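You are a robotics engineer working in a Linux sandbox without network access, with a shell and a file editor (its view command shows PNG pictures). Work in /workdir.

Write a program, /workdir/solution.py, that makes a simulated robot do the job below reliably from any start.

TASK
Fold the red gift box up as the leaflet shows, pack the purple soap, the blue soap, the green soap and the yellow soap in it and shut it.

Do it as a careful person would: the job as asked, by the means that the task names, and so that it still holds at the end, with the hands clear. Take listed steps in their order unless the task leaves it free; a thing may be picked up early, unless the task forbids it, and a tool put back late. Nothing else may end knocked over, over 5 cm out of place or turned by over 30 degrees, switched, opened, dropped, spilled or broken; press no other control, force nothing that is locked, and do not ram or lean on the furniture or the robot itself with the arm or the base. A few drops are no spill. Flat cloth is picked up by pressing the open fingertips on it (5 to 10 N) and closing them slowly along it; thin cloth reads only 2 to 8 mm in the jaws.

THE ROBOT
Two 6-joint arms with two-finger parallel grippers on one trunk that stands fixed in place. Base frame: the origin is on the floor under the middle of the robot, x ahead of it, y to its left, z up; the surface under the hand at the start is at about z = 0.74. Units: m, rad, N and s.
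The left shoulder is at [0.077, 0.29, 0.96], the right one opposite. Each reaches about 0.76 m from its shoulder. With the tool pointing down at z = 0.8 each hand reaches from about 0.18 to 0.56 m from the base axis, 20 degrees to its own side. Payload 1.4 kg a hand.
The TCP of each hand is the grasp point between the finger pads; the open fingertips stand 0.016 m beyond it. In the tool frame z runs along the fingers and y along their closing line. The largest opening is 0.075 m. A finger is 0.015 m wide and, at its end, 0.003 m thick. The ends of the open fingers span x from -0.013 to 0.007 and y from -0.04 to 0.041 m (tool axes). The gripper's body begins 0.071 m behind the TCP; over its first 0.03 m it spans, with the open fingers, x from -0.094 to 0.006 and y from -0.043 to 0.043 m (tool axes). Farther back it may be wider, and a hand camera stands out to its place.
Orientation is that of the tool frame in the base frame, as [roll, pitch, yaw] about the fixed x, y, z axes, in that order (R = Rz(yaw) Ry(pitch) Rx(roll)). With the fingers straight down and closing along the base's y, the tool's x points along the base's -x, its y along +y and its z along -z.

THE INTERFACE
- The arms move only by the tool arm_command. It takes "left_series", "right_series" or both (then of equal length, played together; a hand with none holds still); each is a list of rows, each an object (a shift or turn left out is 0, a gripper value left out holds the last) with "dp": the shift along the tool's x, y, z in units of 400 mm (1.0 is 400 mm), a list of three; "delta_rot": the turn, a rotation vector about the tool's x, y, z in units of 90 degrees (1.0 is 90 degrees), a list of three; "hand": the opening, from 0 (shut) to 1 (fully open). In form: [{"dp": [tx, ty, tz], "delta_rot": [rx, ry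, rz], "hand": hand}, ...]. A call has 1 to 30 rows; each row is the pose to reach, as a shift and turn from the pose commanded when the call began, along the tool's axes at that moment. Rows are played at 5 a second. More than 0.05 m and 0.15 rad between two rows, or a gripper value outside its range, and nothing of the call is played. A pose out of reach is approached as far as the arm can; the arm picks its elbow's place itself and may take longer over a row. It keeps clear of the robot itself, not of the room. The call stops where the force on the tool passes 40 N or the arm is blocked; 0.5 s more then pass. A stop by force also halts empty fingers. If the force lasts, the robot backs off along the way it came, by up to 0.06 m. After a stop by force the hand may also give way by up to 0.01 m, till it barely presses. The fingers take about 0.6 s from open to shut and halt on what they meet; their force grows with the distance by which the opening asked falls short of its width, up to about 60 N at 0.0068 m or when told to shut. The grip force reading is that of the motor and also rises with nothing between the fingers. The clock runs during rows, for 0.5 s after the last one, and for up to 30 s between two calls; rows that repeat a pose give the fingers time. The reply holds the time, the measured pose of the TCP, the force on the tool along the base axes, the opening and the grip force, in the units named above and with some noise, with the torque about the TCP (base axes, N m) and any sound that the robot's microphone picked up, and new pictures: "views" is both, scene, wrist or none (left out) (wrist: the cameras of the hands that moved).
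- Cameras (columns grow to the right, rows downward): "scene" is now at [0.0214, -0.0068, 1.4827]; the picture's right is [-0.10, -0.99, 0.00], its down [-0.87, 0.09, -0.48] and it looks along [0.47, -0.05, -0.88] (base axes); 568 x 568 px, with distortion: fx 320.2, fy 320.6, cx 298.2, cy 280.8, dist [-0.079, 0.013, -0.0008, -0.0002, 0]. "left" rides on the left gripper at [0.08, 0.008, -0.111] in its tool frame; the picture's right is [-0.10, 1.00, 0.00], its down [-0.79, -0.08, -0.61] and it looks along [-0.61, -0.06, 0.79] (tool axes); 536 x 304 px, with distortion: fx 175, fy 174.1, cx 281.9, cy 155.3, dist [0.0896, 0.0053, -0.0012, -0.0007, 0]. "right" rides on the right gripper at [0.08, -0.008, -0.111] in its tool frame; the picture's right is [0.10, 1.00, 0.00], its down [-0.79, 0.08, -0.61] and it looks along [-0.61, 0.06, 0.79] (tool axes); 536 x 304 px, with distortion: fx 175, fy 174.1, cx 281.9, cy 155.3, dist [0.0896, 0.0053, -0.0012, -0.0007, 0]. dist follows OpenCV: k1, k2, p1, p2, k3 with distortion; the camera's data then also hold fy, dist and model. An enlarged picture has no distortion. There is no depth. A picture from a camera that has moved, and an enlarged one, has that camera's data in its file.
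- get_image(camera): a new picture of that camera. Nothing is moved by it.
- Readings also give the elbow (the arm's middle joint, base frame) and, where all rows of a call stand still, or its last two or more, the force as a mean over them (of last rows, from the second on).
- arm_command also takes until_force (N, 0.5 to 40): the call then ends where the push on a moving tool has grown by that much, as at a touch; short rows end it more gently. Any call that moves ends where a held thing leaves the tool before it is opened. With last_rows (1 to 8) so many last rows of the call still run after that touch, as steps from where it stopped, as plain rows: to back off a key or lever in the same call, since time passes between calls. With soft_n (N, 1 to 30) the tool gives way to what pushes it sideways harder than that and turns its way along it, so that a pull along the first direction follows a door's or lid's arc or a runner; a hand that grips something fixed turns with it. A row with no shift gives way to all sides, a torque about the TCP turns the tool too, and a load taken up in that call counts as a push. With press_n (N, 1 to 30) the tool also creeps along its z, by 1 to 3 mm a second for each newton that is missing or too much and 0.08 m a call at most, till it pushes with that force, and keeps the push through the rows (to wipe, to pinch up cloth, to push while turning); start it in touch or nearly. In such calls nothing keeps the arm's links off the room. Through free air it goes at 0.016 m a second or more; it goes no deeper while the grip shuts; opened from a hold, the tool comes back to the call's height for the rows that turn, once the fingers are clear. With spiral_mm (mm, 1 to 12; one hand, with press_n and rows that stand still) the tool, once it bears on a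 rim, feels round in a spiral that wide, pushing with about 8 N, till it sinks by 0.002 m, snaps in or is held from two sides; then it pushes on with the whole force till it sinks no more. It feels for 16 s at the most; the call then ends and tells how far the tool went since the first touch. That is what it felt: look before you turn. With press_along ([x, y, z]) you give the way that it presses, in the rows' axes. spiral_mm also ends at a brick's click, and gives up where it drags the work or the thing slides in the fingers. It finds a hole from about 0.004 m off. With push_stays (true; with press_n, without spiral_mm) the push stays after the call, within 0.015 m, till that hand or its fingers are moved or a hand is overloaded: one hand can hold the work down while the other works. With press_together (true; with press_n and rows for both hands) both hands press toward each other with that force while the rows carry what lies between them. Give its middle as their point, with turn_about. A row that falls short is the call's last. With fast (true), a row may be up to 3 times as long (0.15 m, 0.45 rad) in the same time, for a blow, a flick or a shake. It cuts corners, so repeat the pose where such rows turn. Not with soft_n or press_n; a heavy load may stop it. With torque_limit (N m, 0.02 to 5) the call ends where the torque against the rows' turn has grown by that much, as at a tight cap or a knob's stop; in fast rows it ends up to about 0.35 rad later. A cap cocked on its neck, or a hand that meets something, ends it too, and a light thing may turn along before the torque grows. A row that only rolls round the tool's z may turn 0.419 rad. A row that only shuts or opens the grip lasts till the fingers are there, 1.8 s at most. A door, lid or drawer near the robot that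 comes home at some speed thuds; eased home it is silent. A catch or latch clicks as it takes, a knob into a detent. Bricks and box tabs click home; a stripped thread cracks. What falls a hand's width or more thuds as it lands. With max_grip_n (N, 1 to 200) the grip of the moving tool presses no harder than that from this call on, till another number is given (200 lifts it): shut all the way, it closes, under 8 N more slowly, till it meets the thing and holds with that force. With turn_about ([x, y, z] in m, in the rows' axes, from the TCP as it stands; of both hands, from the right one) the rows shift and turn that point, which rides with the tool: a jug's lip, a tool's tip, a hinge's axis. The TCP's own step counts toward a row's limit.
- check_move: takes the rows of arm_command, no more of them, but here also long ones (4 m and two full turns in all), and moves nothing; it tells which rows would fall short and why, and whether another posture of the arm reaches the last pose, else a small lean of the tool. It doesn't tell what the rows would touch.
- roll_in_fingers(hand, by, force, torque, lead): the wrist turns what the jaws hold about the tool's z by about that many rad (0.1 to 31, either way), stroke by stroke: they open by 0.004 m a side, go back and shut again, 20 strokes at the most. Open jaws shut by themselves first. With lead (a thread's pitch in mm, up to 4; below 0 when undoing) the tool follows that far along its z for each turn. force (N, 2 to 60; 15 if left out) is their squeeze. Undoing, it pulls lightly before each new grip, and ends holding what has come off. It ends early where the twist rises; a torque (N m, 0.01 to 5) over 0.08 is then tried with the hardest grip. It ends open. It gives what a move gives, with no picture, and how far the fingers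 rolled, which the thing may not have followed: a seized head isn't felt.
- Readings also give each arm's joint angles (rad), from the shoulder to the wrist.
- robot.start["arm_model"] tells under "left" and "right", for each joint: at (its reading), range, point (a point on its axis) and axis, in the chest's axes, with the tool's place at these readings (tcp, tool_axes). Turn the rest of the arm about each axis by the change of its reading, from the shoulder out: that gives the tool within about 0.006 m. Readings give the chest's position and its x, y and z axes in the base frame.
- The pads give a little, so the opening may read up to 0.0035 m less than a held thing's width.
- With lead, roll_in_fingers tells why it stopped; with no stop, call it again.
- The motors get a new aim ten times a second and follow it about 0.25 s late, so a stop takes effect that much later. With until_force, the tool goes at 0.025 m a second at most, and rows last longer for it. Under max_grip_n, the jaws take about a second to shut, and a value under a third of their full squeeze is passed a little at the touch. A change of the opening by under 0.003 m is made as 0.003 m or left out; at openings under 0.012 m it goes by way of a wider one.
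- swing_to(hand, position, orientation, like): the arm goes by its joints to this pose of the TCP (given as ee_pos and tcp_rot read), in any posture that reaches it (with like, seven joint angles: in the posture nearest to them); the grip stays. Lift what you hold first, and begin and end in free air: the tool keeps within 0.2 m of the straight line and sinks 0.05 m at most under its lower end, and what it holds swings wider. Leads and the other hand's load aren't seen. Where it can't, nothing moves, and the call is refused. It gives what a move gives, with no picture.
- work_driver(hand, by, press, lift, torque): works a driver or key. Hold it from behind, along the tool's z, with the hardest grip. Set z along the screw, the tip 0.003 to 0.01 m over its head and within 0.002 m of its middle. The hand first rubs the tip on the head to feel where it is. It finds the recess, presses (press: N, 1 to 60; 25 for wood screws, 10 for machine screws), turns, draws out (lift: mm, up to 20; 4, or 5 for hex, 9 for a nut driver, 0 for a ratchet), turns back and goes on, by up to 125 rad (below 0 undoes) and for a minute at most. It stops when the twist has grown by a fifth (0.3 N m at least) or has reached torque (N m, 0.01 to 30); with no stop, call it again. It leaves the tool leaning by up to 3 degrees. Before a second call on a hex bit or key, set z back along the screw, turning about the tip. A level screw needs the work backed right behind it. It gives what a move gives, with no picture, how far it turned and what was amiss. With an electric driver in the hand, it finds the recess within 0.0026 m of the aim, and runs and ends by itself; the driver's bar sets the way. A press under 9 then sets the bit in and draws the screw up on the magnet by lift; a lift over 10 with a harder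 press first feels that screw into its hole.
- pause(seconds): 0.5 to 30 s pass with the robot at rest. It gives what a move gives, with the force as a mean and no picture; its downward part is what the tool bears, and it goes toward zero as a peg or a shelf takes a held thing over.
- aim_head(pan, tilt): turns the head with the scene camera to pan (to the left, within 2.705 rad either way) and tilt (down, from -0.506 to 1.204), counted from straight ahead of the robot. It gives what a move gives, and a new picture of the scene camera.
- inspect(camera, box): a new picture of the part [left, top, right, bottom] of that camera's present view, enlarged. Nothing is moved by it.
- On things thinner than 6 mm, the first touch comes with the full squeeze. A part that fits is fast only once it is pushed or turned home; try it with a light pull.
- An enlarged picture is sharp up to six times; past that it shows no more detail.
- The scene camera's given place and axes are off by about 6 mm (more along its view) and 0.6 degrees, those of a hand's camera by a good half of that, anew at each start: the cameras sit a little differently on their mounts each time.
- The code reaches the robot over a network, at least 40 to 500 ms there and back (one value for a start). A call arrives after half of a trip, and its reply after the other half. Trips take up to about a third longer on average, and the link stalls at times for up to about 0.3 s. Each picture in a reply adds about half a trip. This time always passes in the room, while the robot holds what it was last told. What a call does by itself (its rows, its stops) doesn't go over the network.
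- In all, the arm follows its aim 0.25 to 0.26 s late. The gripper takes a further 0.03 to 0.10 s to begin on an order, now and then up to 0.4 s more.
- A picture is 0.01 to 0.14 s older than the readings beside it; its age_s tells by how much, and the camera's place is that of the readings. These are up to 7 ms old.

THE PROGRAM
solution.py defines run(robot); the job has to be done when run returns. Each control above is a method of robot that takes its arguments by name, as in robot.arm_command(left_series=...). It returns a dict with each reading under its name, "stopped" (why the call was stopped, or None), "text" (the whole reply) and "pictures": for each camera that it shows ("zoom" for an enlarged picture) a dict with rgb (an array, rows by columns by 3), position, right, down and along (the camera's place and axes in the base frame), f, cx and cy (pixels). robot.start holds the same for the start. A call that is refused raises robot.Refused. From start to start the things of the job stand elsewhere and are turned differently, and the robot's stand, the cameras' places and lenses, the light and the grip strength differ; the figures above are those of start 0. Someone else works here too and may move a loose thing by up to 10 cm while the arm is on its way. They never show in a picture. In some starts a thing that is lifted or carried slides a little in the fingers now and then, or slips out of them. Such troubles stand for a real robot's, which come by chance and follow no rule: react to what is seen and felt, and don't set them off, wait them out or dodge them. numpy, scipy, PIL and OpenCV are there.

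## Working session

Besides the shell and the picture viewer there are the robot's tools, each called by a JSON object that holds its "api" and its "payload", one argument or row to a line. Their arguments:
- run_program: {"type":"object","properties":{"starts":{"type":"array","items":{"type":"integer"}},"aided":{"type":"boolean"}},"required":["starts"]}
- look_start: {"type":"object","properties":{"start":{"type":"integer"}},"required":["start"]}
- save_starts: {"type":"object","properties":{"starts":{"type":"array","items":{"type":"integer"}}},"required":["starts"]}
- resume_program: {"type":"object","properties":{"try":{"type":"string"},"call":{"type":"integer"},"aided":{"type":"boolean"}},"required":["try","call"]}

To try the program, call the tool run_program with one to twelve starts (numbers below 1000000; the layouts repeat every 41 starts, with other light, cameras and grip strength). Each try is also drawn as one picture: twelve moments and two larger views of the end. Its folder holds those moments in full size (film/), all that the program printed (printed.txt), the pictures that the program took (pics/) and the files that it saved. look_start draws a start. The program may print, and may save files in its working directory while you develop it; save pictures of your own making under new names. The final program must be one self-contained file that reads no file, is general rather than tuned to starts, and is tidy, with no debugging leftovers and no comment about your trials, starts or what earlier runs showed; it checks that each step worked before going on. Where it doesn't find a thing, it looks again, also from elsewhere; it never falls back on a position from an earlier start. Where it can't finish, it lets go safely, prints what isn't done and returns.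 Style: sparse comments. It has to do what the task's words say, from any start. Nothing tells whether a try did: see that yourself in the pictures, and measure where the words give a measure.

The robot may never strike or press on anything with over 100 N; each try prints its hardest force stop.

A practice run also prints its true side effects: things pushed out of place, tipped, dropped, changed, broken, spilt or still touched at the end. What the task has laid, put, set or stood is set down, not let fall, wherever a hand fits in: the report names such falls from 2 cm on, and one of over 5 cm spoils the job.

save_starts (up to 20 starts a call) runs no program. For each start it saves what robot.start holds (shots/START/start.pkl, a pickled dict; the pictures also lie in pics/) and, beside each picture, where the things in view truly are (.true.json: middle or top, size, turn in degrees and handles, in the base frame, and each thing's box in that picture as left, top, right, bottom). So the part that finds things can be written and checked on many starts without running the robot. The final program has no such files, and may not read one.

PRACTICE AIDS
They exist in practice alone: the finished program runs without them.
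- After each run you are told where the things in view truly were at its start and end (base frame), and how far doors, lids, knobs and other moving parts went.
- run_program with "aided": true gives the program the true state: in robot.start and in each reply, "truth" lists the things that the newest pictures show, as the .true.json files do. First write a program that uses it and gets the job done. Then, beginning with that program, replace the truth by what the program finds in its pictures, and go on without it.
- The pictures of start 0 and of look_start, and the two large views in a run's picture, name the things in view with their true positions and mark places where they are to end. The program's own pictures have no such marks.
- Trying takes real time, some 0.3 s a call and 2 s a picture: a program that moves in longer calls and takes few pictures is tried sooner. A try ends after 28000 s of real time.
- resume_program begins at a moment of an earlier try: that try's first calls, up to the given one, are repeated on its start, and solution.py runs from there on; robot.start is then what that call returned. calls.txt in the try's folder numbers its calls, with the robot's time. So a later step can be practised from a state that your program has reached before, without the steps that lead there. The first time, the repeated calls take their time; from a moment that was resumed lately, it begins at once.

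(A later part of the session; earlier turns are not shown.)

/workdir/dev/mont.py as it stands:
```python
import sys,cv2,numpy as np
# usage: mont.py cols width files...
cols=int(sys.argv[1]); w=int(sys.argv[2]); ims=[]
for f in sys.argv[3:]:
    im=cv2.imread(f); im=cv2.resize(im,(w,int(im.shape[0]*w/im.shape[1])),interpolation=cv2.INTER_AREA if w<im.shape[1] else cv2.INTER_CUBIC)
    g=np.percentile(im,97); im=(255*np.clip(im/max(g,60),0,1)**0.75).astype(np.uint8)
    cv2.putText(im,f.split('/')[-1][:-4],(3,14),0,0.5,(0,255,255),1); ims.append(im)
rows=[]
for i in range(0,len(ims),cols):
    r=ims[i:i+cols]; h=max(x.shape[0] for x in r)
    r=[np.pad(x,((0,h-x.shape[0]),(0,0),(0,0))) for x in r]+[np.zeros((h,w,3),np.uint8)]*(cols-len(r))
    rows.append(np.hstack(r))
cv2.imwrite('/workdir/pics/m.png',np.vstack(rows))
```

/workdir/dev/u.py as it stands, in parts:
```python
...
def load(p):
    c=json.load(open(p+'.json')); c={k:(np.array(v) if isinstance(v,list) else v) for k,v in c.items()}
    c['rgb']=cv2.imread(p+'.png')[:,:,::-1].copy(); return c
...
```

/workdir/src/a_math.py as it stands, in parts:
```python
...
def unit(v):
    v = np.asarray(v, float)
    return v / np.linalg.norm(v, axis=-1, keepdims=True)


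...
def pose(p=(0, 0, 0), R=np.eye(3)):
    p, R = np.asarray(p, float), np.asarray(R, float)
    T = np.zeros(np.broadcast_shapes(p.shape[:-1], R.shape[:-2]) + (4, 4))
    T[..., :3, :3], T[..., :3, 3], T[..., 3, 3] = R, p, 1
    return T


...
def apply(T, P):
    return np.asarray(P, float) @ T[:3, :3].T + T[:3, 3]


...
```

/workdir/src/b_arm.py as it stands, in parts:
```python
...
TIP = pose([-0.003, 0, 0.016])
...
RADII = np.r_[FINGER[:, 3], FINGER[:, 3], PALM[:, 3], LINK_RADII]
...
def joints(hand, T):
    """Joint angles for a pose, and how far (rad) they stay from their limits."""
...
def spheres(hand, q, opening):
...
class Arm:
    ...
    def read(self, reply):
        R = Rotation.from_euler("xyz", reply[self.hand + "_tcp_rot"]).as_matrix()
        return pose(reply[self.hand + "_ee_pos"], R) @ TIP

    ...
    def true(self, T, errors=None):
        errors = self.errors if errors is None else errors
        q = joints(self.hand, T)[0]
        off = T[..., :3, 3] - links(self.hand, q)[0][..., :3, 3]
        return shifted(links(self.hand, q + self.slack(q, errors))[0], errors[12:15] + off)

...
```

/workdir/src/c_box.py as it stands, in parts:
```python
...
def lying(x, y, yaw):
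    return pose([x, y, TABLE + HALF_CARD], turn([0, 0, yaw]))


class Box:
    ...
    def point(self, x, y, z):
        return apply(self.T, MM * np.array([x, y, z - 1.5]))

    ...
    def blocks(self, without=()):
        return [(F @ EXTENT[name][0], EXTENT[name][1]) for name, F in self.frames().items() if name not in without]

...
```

```bash
cd /workdir && cat > dev/t6.py <<'E'
import json,re,sys
exec(open('src/a_math.py').read()+open('src/b_arm.py').read())
np.set_printoptions(precision=3,suppress=True,linewidth=200)
out=json.load(open('runs/019_start25/probe.json'))
def sd(P,c,h):
    d=np.abs(P-c)-h; return np.linalg.norm(np.maximum(d,0),axis=-1)+np.minimum(d.max(-1),0)
A=[];B=[]
for i,(h,path,t,po,Ro) in enumerate(out):
    if not t or 'row 1' in t or 'body' not in t: continue
    s=float(re.search(r'short by ([\d.]+) m',t).group(1)); p,e=np.array(path[0][0]),np.array(path[1][0]); R=np.array(path[1][1])
    T=pose(e+unit(p-e)*s,R)@TIP; q,m=joints(h,T); S=spheres(h,q,0.075)
    if i<179: A.append((S,T))
    else: B.append((S,spheres('right',joints('right',pose(po,Ro)@TIP)[0],0.075),i))
print(len(A),len(B))
def res(x,show=False):
    r=[]
    for S,T in A:
        d=sd(S[:-4],np.array([(x[0]-0.06)/2,0,(x[1]+x[2])/2]),np.array([(x[0]+0.06)/2,0.4,(x[1]-x[2])/2]))-RADII[:-4]; r.append((d.min(),d.argmin()))
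    return np.array(r)
x=least_squares(lambda x:res(x)[:,0]*1000,[0.16,0.9,0.87],loss='cauchy',f_scale=4,x_scale=0.001).x; print(x); r=res(x)
for k in np.unique(r[:,1]): print(int(k),np.round(np.sort(r[r[:,1]==k,0])*1000).astype(int))
print('arm-arm')
for S,O,i in B:
    d=np.linalg.norm(S[:,None]-O[None],axis=-1)-RADII[:,None]-RADII[None]; print((i,int(d.min()*1000),*map(int,np.unravel_index(d.argmin(),d.shape))),end=' ')
E
python dev/t6.py
```

```text
178 0
[0.168 0.857 0.685]
0 [ 0  0  2  2 19]
1 [8]
2 [-1  0 32]
5 [-1 -1 -1 -1 -1  0]
8 [-3 -2 -1  0  0  0  0]
11 [-3 -2 -1 -1  2  2  2  4 55]
13 [-5]
14 [-4]
15 [-2 -1 -1 -1  0  2  2  2  2  2  2 63]
16 [ 3 10]
17 [-5 -1  0  0]
18 [-4]
19 [-4  1]
20 [-3  0  3 29 30]
22 [-5 -3 -2  0]
23 [-6]
25 [-3 -2]
26 [-3 -2 -2 -1 -1  0  0  1  1  1  1  2]
27 [-7]
28 [-4]
29 [-4 -4 -3 -3 -2 -2 -1  0  0  0  1  1  1  2  2  2  2  2  3  3  3  3  4  5]
30 [-5]
32 [-1]
36 [-12  -4  -3  -3  -2  -1   0   1   3]
37 [0]
40 [-8 -7 -5 -3 -3 -3 -3 -1  0  0  1  1  1  1  1  2  2  2  2  3  4  4  4  4  4  4  5  5  5  5  6  6  7  7  8  8  8  8  8 10 11 19 47 58 76]
43 [-15 -14 -12 -10  -9  -9  -8  -7  -6  -6  -6]
44 [-1]
45 [-2 -1 -1  0  1]
arm-arm
```

```bash
cd /workdir && cat >> dev/t6.py <<'E'
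print()
L=[]
for (S,T),(d,k) in zip(A,r):
    k=int(k); L.append((*np.round(S[k]*1000),round(RADII[k]*1000),round(d*1000),k))
L=np.array(sorted(L,key=lambda l:l[2]),int); print(L[:14].tolist()); print(L[np.abs(L[:,4])>11].tolist()); print(L[-30:].tolist())
print([o[2] for o in out[179:]][::12])
E
python dev/t6.py | tail -4; cat runs/019_start25/calls.txt | grep -n swing; tail -c 600 runs/019_start25/printed.txt
```

```text
[[177, 224, 784, 11, -3, 29], [175, 3, 784, 11, -4, 29], [178, 141, 786, 11, -1, 26], [176, 235, 791, 11, -3, 11], [185, -109, 800, 17, 0, 40], [176, 75, 801, 11, -3, 26], [181, 6, 803, 11, 2, 29], [177, 67, 803, 11, -2, 26], [185, 153, 804, 17, 0, 40], [192, -31, 804, 17, 7, 40], [175, 364, 807, 11, -4, 14], [182, 34, 809, 11, 2, 29], [179, -19, 811, 11, 0, 29], [189, 192, 814, 17, 4, 40]]
[[174, 131, 846, 18, -12, 36], [204, 159, 861, 6, 30, 20], [202, 234, 863, 3, 32, 2], [188, 302, 864, 2, 19, 0], [202, 238, 864, 6, 29, 20], [184, -81, 873, 38, -15, 43], [231, 332, 876, 11, 55, 11], [230, 241, 877, 2, 63, 15], [178, 161, 878, 38, -14, 43], [176, 147, 882, 38, -12, 43], [131, 322, 892, 17, 19, 40], [132, 327, 920, 17, 47, 40], [145, 256, 932, 17, 58, 40], [144, 256, 949, 17, 76, 40]]
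[[151, 228, 867, 2, 8, 1], [176, 351, 868, 17, -3, 40], [139, 85, 868, 2, 10, 16], [173, -50, 868, 11, 2, 29], [193, -111, 869, 38, -10, 43], [187, -113, 869, 17, 6, 40], [196, 74, 870, 38, -7, 43], [146, 0, 870, 17, -3, 40], [104, 29, 871, 17, -3, 40], [173, -136, 871, 18, -3, 36], [184, -81, 873, 38, -15, 43], [169, 384, 874, 18, 0, 37], [107, -33, 874, 17, 1, 40], [131, 64, 874, 17, 1, 40], [176, -107, 874, 17, 2, 40], [176, 83, 876, 17, 4, 40], [231, 332, 876, 11, 55, 11], [230, 241, 877, 2, 63, 15], [73, 92, 878, 17, 5, 40], [178, 161, 878, 38, -14, 43], [205, 107, 878, 44, -1, 45], [176, 147, 882, 38, -12, 43], [102, 193, 882, 17, 8, 40], [198, 168, 889, 44, 0, 45], [131, 322, 892, 17, 19, 40], [189, -30, 893, 44, -2, 45], [191, 119, 895, 44, 1, 45], [132, 327, 920, 17, 47, 40], [145, 256, 932, 17, 58, 40], [144, 256, 949, 17, 76, 40]]
[None, "row 2 (row 2: the arm can't take that pose from this posture; short by 0.052 m and 0.0 rad; no clear posture reaches the last pose from here; it does with the tool turned by [-0.035, -0.209, -0.157] rad about the base axes)", None, "row 2 (row 2: the arm can't take that pose from this posture; short by 0.023 m and 0.0 rad; no clear posture reaches the last pose from here; it does with the tool turned by [-0.244, 0.017, -0.07] rad about the base axes)", 'row 2 (row 2: joint 4 at its end (1 is at the shoulder); short by 0.009 m and 0.0 rad; no clear posture reaches the last pose from here; it does with the tool turned by [-0.227, 0.035, -0.122] rad about the base axes)', None, None, 'row 2 (row 2: the arm would meet the other arm; short by 0.149 m and 0.0 rad; no clear posture reaches the last pose from here)', 'row 2 (row 2: the arm would meet the other arm; short by 0.055 m and 0.0 rad; no clear posture reaches the last pose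 from here; it does with the tool turned by [-0.436, 0.297, -0.087] rad about the base axes)', 'row 2 (row 2: the arm would meet the other arm; short by 0.133 m and 0.0 rad; no clear posture reaches the last pose from here; it does with the tool turned by [-0.017, -0.524, -0.035] rad about the base axes)']
1:1 1.7 s swing_to
181:181 62.0 s swing_to
182:182 63.3 s swing_to
223:223 77.8 s swing_to
224:224 79.2 s swing_to
265:265 93.3 s swing_to
266:266 95.0 s swing_to
he arm would meet the robot's body; short by 0.177 m and 0.0 rad; no clear posture reaches the last pose from here)", "row 2 (row 2: the arm would meet the robot's body; short by 0.156 m and 0.0 rad; no clear posture reaches the last pose from here)", "row 2 (row 2: the arm would meet the robot's body; short by 0.141 m and 0.0 rad; no clear posture reaches the last pose from here)", "row 2 (row 2: the arm would meet the robot's body; short by 0.061 m and 0.0 rad; no clear posture reaches the last pose from here; it does with the tool turned by [0.017, 0.524, -0.087] rad about the base axes)"]
```

View /workdir/runs/019_start25/film.png

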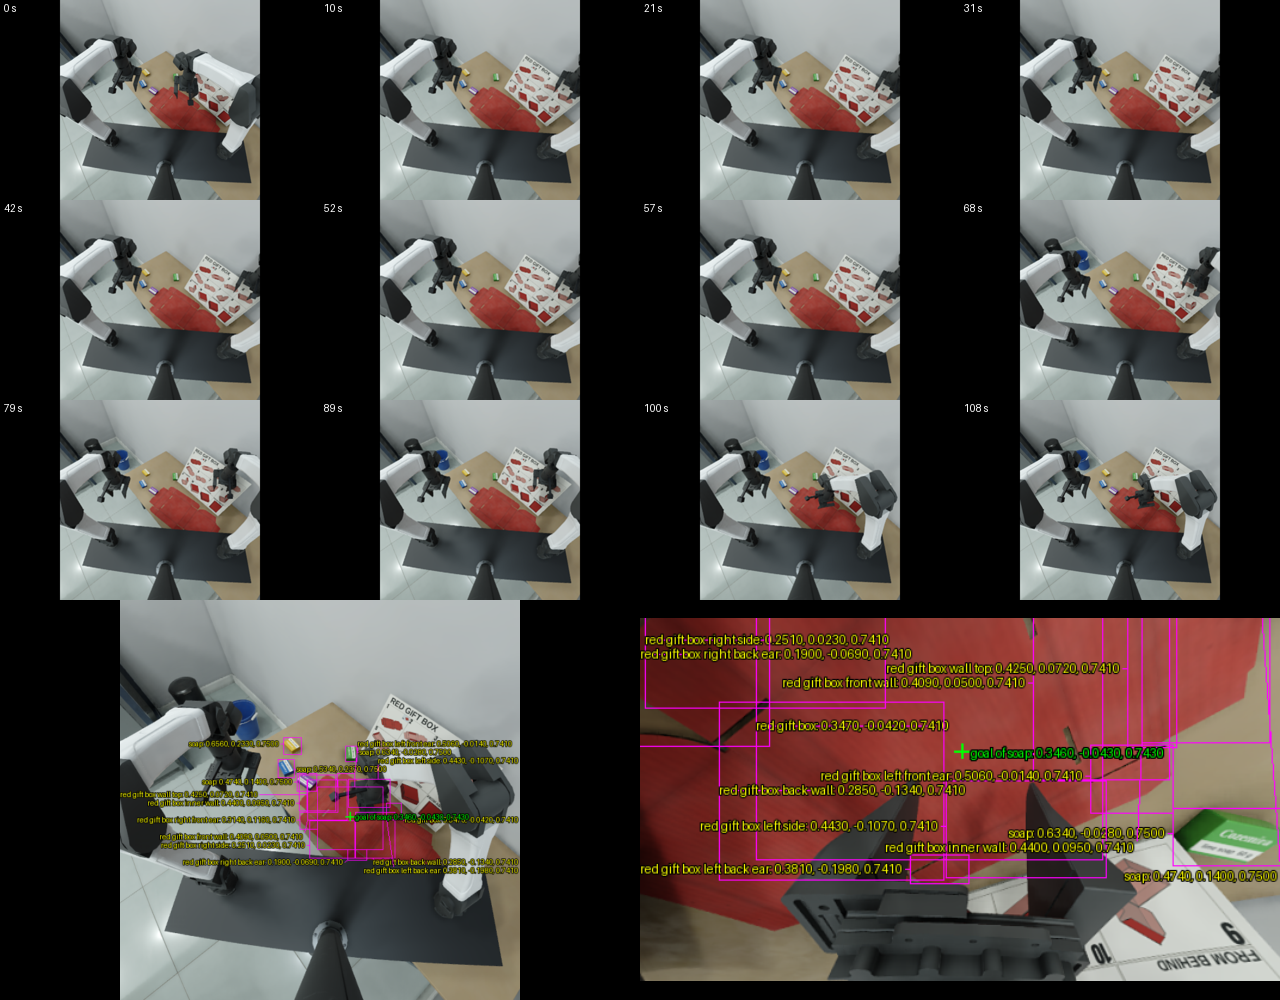

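```bash
cd /workdir && sed -i "s/or 'body' not in t: continue/or ('body' not in t and 'other arm' not in t): continue/" dev/t6.py && sed -i 's/^LINK_RADII = .*/LINK_RADII = MM * np.array([30, 36, 44, 38, 38, 40, 42, 48, 44, 44, 44, 60])/' src/b_arm.py && python dev/t6.py | grep -A1 arm-arm; python - <<'E'
import json
out=json.load(open('/workdir/runs/019_start25/probe.json'))
print([ (o[3]) for o in out[179::40]])
E
```

```text
arm-arm
(260, -10, 26, 40) (261, -15, 32, 40) (262, -5, 17, 12) (263, -20, 37, 41) (264, 2, 43, 40) (265, -15, 31, 40) (266, 15, 33, 40) (267, -18, 33, 40) (268, 43, 43, 40) (269, -1, 30, 40) (270, -8, 36, 41) (271, -18, 29, 32) (272, -22, 33, 40) (273, -7, 39, 40) (274, -9, 40, 39) (275, -9, 23, 32) (276, -19, 30, 11) (277, -14, 27, 32) (278, -11, 39, 40) (279, -7, 39, 40) (280, 8, 40, 32) (281, 58, 38, 40) (282, -14, 36, 32) (283, 9, 43, 40) (284, -17, 40, 39) (285, 1, 39, 40) (286, -19, 30, 40) (287, 0, 39, 40) (288, -6, 14, 11) (289, -2, 39, 40) (290, -13, 14, 39) (291, 15, 43, 40) (292, -18, 39, 40) (293, 5, 33, 40) (294, 5, 39, 40) (295, -16, 39, 40) (296, -2, 39, 40) (298, -9, 29, 42) 
[[0.38, -0.08, 0.8], [0.36, -0.05, 0.8], [0.36, -0.05, 0.8]]
```

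```bash
cd /workdir
python dev/mont.py 7 280 $(for s in $(seq 0 41); do echo shots/$s/pics/000_scene.png; done)
```

```text
(no output)
```

View /workdir/pics/m.png

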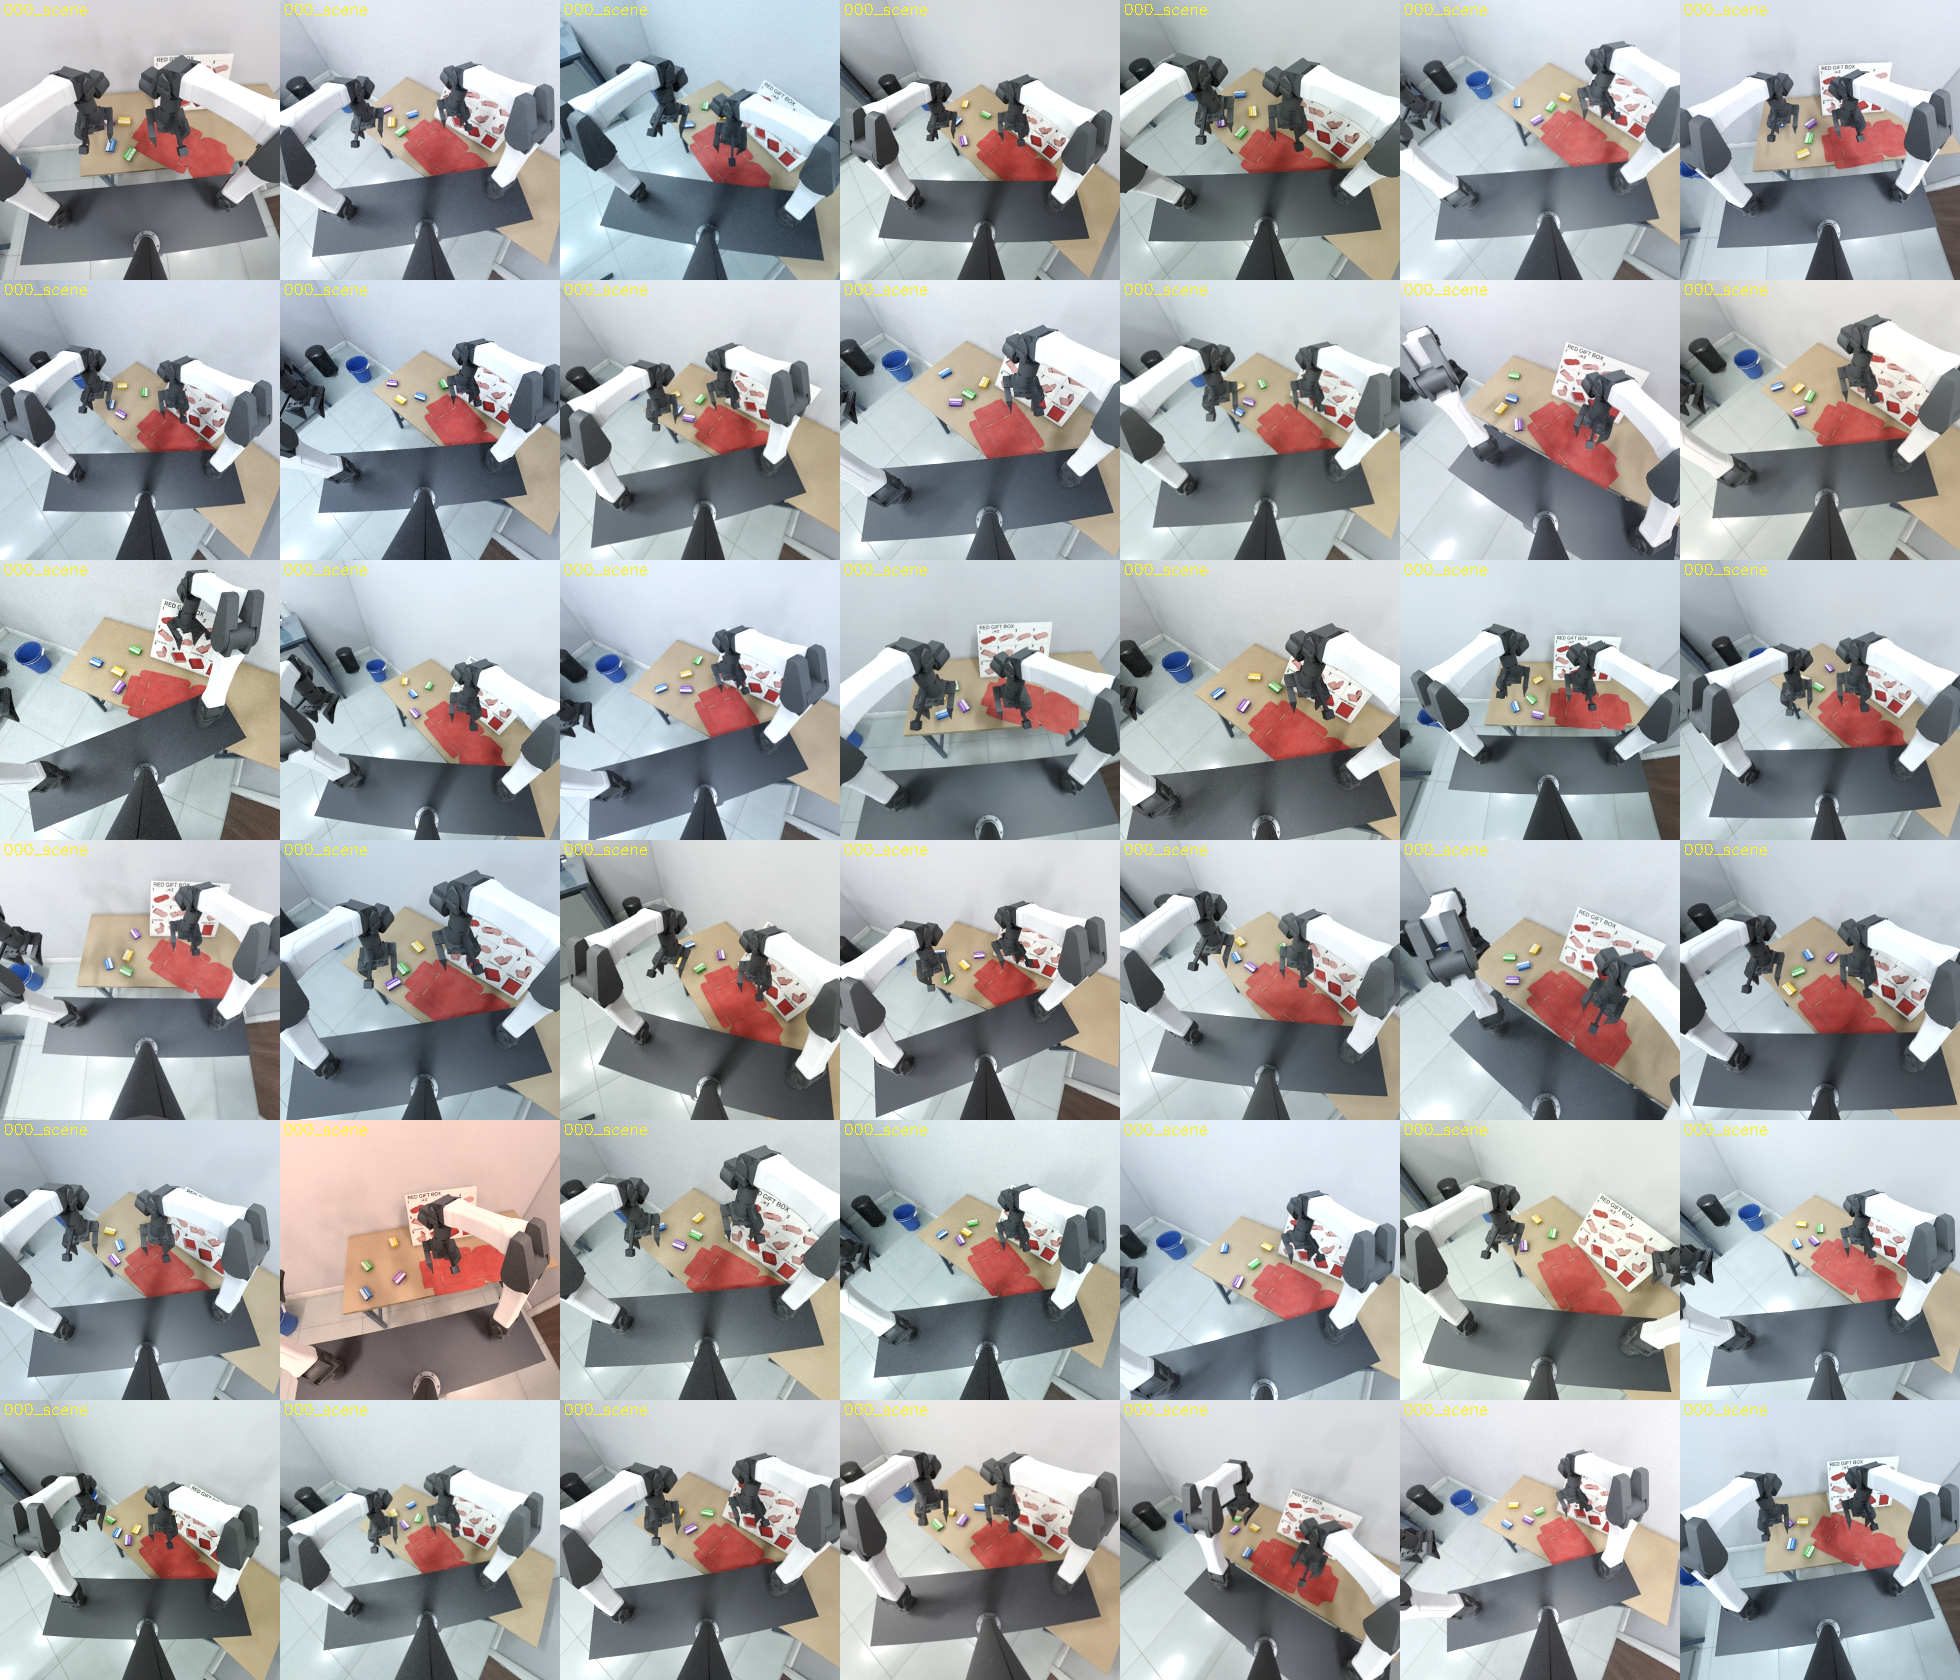

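```bash
cd /workdir/src && cat > d_room.py <<'E'
SOAP = MM * np.array([68, 44, 21])
ROBOT_BLOCKS = [(pose([0.054, 0, 0.815]), np.array([0.114, 0.41, 0.042])),
                (pose([0, 0, 0.8]), np.array([0.045, 0.045, 0.75]))]
ROBOT_BLOCKS += [(pose([0.06, y, 0.9]), np.array([0.05, 0.05, 0.06])) for y in (-0.3, 0.3)]


def distances(P, blocks):
    """Signed distance of each point to the nearest block."""
    near = np.full(P.shape[:-1], 1.0)
    for T, half in blocks:
        d = np.abs((P - T[:3, 3]) @ T[:3, :3]) - half
        near = np.minimum(near, np.linalg.norm(np.maximum(d, 0), axis=-1) + np.minimum(d.max(-1), 0))
    return near


def apart(P, radii, Q, others):
    d = dot(P, P)[..., None] + dot(Q, Q)[..., None, :] - 2 * P @ np.swapaxes(Q, -1, -2)
    return (np.sqrt(np.maximum(d, 0)) - radii[:, None] - others).min((-1, -2))


class Room:
    """What the arms have to keep clear of. The edge's x axis points onto the table."""

    def __init__(self):
        self.edge = None
        self.leaflet = []
        self.soaps = {}

    def depth(self, P):
        return apply(inv(self.edge), P)[..., 0]

    def table(self):
        if self.edge is None:
            return pose([0, 0, TABLE - 0.1]), np.array([2, 2, 0.1])
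        return self.edge @ pose([1, 0, -0.05]), np.array([1, 2, 0.05])

    def clearance(self, hand, q, opening, box=None, other=None, without=(), touching=False):
        """Room to spare in each posture. With touching, the fingertips may meet box, soaps and table."""
        P = spheres(hand, q, opening)
        things = [self.table()] + (box.blocks(without) if box else [])
        things += [(T, SOAP / 2) for name, T in self.soaps.items() if name not in without]
        spare = distances(P, things) - RADII
        spare[..., N_FINGERS:] -= 0.006
        if touching:
            ends = np.flatnonzero(np.tile(FINGER[:, 2] > -0.02, 2))
            spare[..., ends] = 1
        spare = np.minimum(spare, distances(P, self.leaflet) - RADII - 0.015).min(-1)
        spare = np.minimum(spare, (distances(P[..., :-4, :], ROBOT_BLOCKS) - RADII[:-4] - 0.006).min(-1))
        spare = np.minimum(spare, apart(P[..., :N_HAND, :], RADII[:N_HAND], P[..., -7:, :], RADII[-7:]) - 0.005)
        if other is not None:
            spare = np.minimum(spare, apart(P, RADII, other, RADII) - 0.008)
        return spare


def find_way(start, goal, spare, margin, rng):
    """A list of postures from start to goal between which nothing is in the way, or None."""
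    margin = min(margin, spare(np.array([start, goal])).min() - 0.001)

    def free(a, b):
        steps = int(np.abs((b - a) * [1, 1, 0.7, 0.6, 0.5, 0.3]).max() / 0.02) + 2
        return (spare(np.linspace(a, b, steps)) > margin).all()

    low = np.maximum(np.minimum(start, goal) - 0.7, LOW + 0.1)
    high = np.minimum(np.maximum(start, goal) + 0.7, HIGH - 0.1)
    low[2], low[4], high[4] = max(low[2], 0.6), max(low[4], 0.35), min(high[4], 2.8)
    if free(start, goal):
        return [start, goal]
    trees = [[[start]], [[goal]]]
    for attempt in range(500):
        mine, theirs = trees[attempt % 2], trees[1 - attempt % 2]
        aim = rng.uniform(low, high)
        way = min(mine, key=lambda w: np.linalg.norm(w[-1] - aim))
        aim = way[-1] + (aim - way[-1]) * min(1, rng.uniform(0.2, 0.8) / np.linalg.norm(aim - way[-1]))
        if not free(way[-1], aim):
            continue
        mine.append(way + [aim])
        back = min(theirs, key=lambda w: np.linalg.norm(w[-1] - aim))
        if free(aim, back[-1]):
            way = (way + [aim] + back[::-1])[::-1 if attempt % 2 else 1]
            short = way[:1]
            while len(way) > 1:
                way = way[next(i for i in range(len(way) - 1, 0, -1) if i == 1 or free(way[0], way[i])):]
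                short.append(way[0])
            return short
    return None


E
cat > e_camera.py <<'E'
def camera_pose(picture):
    R = Rotation.from_matrix(np.c_[picture["right"], picture["down"], picture["along"]]).as_matrix()
    return pose(picture["position"], R)


class View:
    """A picture with the pose that its camera is believed to have."""

    def __init__(self, picture, T, white=None):
        self.T = T
        self.f = np.array([picture["f"], picture.get("fy", picture["f"])])
        self.centre = np.array([picture["cx"], picture["cy"]])
        self.dist = np.zeros(5) if picture.get("dist") is None else np.array(picture["dist"], float)
        self.rgb = cv2.GaussianBlur(picture["rgb"].astype(np.float32), (0, 0), 0.7) + 4
        self.size = np.array(self.rgb.shape[1::-1])
        self.white = self.neutral() if white is None else white
        self.rgb /= self.white

    def neutral(self):
        """The colour of the walls and the floor, which are grey."""
        pixels = self.rgb[::4, ::4].reshape(-1, 3)
        pixels = pixels[(pixels.sum(1) > np.percentile(pixels.sum(1), 50)) & (pixels.max(1) < 254)]
        tint = np.log(pixels / pixels[:, 1:2])
        middle = np.median(tint, 0)
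        return np.exp(np.median(tint[np.abs(tint - middle).max(1) < 0.08], 0)).astype(np.float32)

    def project(self, P, T=None):
        T = self.T if T is None else T
        local = (np.asarray(P, float) - T[:3, 3]) @ T[:3, :3]
        x, y = np.moveaxis(local[..., :2] / np.maximum(local[..., 2:], 1e-3), -1, 0)
        k1, k2, p1, p2, k3 = self.dist
        r2 = np.minimum(x * x + y * y, 4)
        s = 1 + r2 * (k1 + r2 * (k2 + r2 * k3))
        return np.stack([x * s + 2 * p1 * x * y + p2 * (r2 + 2 * x * x),
                         y * s + p1 * (r2 + 2 * y * y) + 2 * p2 * x * y], -1) * self.f + self.centre

    def on_plane(self, pixels, z):
        xy = (np.asarray(pixels, float).reshape(-1, 1, 2) - self.centre) / self.f
        xy = cv2.undistortPoints(xy, np.eye(3), self.dist)[:, 0]
        rays = np.c_[xy, np.ones(len(xy))] @ self.T[:3, :3].T
        return self.T[:3, 3] + rays * ((z - self.T[2, 3]) / np.minimum(rays[:, 2:], -1e-3))

    def inside(self, pixels, border=2):
        return ((pixels > border) & (pixels < self.size - 1 - border)).all(-1)

    def sample(self, pixels):
        where = [pixels[..., 1], pixels[..., 0]]
        return np.stack([map_coordinates(self.rgb[..., i], where, order=1, mode="nearest") for i in range(3)], -1)


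E
cd /workdir; cat > dev/S.py <<'E'
import glob,json,pickle,os,sys
for _f in sorted(glob.glob('/workdir/src/[a-w]_*.py')): exec(compile(open(_f).read(),_f,'exec'))
np.set_printoptions(precision=3,suppress=True,linewidth=200)
def load(p):
    c=json.load(open(p+'.json')); c={k:(np.array(v) if isinstance(v,list) else v) for k,v in c.items()}
    c['rgb']=cv2.imread(p+'.png')[:,:,::-1].copy(); return c
def start(s): return pickle.load(open(f'/workdir/shots/{s}/start.pkl','rb'))
def truth(s): return json.load(open(f'/workdir/shots/{s}/pics/000_scene.true.json'))['things']
E
cat > dev/t7.py <<'E'
from S import *
rows=[]
for s in range(43):
    c=start(s)['pictures']['scene']; v=View(c,camera_pose(c)); T=truth(s); b=[t for t in T if t['name']=='red gift box'][0]
    B=Box(lying(*b['centre'][:2],b['yaw']*DEG))
    def col(P): 
        a=v.sample(v.project(P)); a=a[a.sum(1)>np.median(a.sum(1))*0.8]; return np.r_[np.median(np.log(a[:,[0,1]]/a[:,[1,2]]),0),np.median(a[:,1])]
    g=np.array([B.point(x,y,3) for x in range(-80,81,20) for y in range(-160,100,20)])
    so=np.array([t['centre'] for t in T if t['name']=='soap']); m=so.mean(0); w=np.array([[m[0]+x,m[1]+y,0.74] for x in np.arange(-.06,.061,.02) for y in np.arange(-.06,.061,.02)])
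    print(s,v.white.round(2),col(g).round(2),col(w).round(2))
E
python dev/t7.py | awk 'NR%2==0 || NR==30'
```

```text
1 [0.97 1.   1.05] [ 0.99  0.04 50.47] [  0.12   0.2  127.46]
3 [0.97 1.   1.02] [ 1.16  0.1  33.51] [  0.15   0.25 109.34]
5 [0.95 1.   1.04] [ 0.86  0.07 75.45] [  0.12   0.2  161.19]
7 [0.95 1.   1.06] [ 1.14  0.07 37.07] [  0.15   0.23 114.4 ]
9 [0.96 1.   1.02] [ 1.1   0.09 40.91] [  0.14   0.23 117.21]
11 [0.95 1.   1.01] [ 1.01  0.13 52.85] [  0.14   0.24 127.76]
13 [1.   1.   0.97] [ 1.    0.08 56.13] [  0.13   0.22 145.27]
15 [0.93 1.   1.05] [ 1.06  0.09 44.64] [  0.14   0.23 117.95]
17 [0.94 1.   1.03] [ 0.59  0.04 59.5 ] [  0.14   0.22 114.88]
19 [0.93 1.   1.04] [ 1.13  0.11 39.57] [  0.14   0.27 120.63]
21 [0.98 1.   1.02] [ 0.93  0.07 56.68] [  0.14   0.23 109.17]
23 [0.98 1.   0.99] [ 1.04  0.13 50.19] [  0.15   0.25 114.46]
25 [0.96 1.   1.03] [ 0.86  0.12 70.9 ] [  0.12   0.2  154.92]
27 [0.95 1.   1.05] [ 1.11  0.1  38.51] [  0.15   0.24 109.13]
29 [1.22 1.   0.92] [ 0.98  0.08 57.26] [  0.13   0.23 131.27]
31 [0.92 1.   1.01] [ 1.08  0.09 41.94] [  0.16   0.24 104.54]
33 [0.97 1.   0.97] [ 0.91  0.11 64.02] [  0.12   0.22 142.24]
35 [0.95 1.   1.  ] [ 1.18  0.13 30.47] [ 0.15  0.27 99.59]
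37 [0.97 1.   1.01] [ 1.1   0.11 41.06] [  0.15   0.25 111.16]
39 [0.98 1.   1.02] [ 1.13  0.13 37.21] [  0.16   0.28 103.76]
41 [0.92 1.   1.06] [ 1.09  0.09 40.82] [  0.14   0.24 111.05]
```

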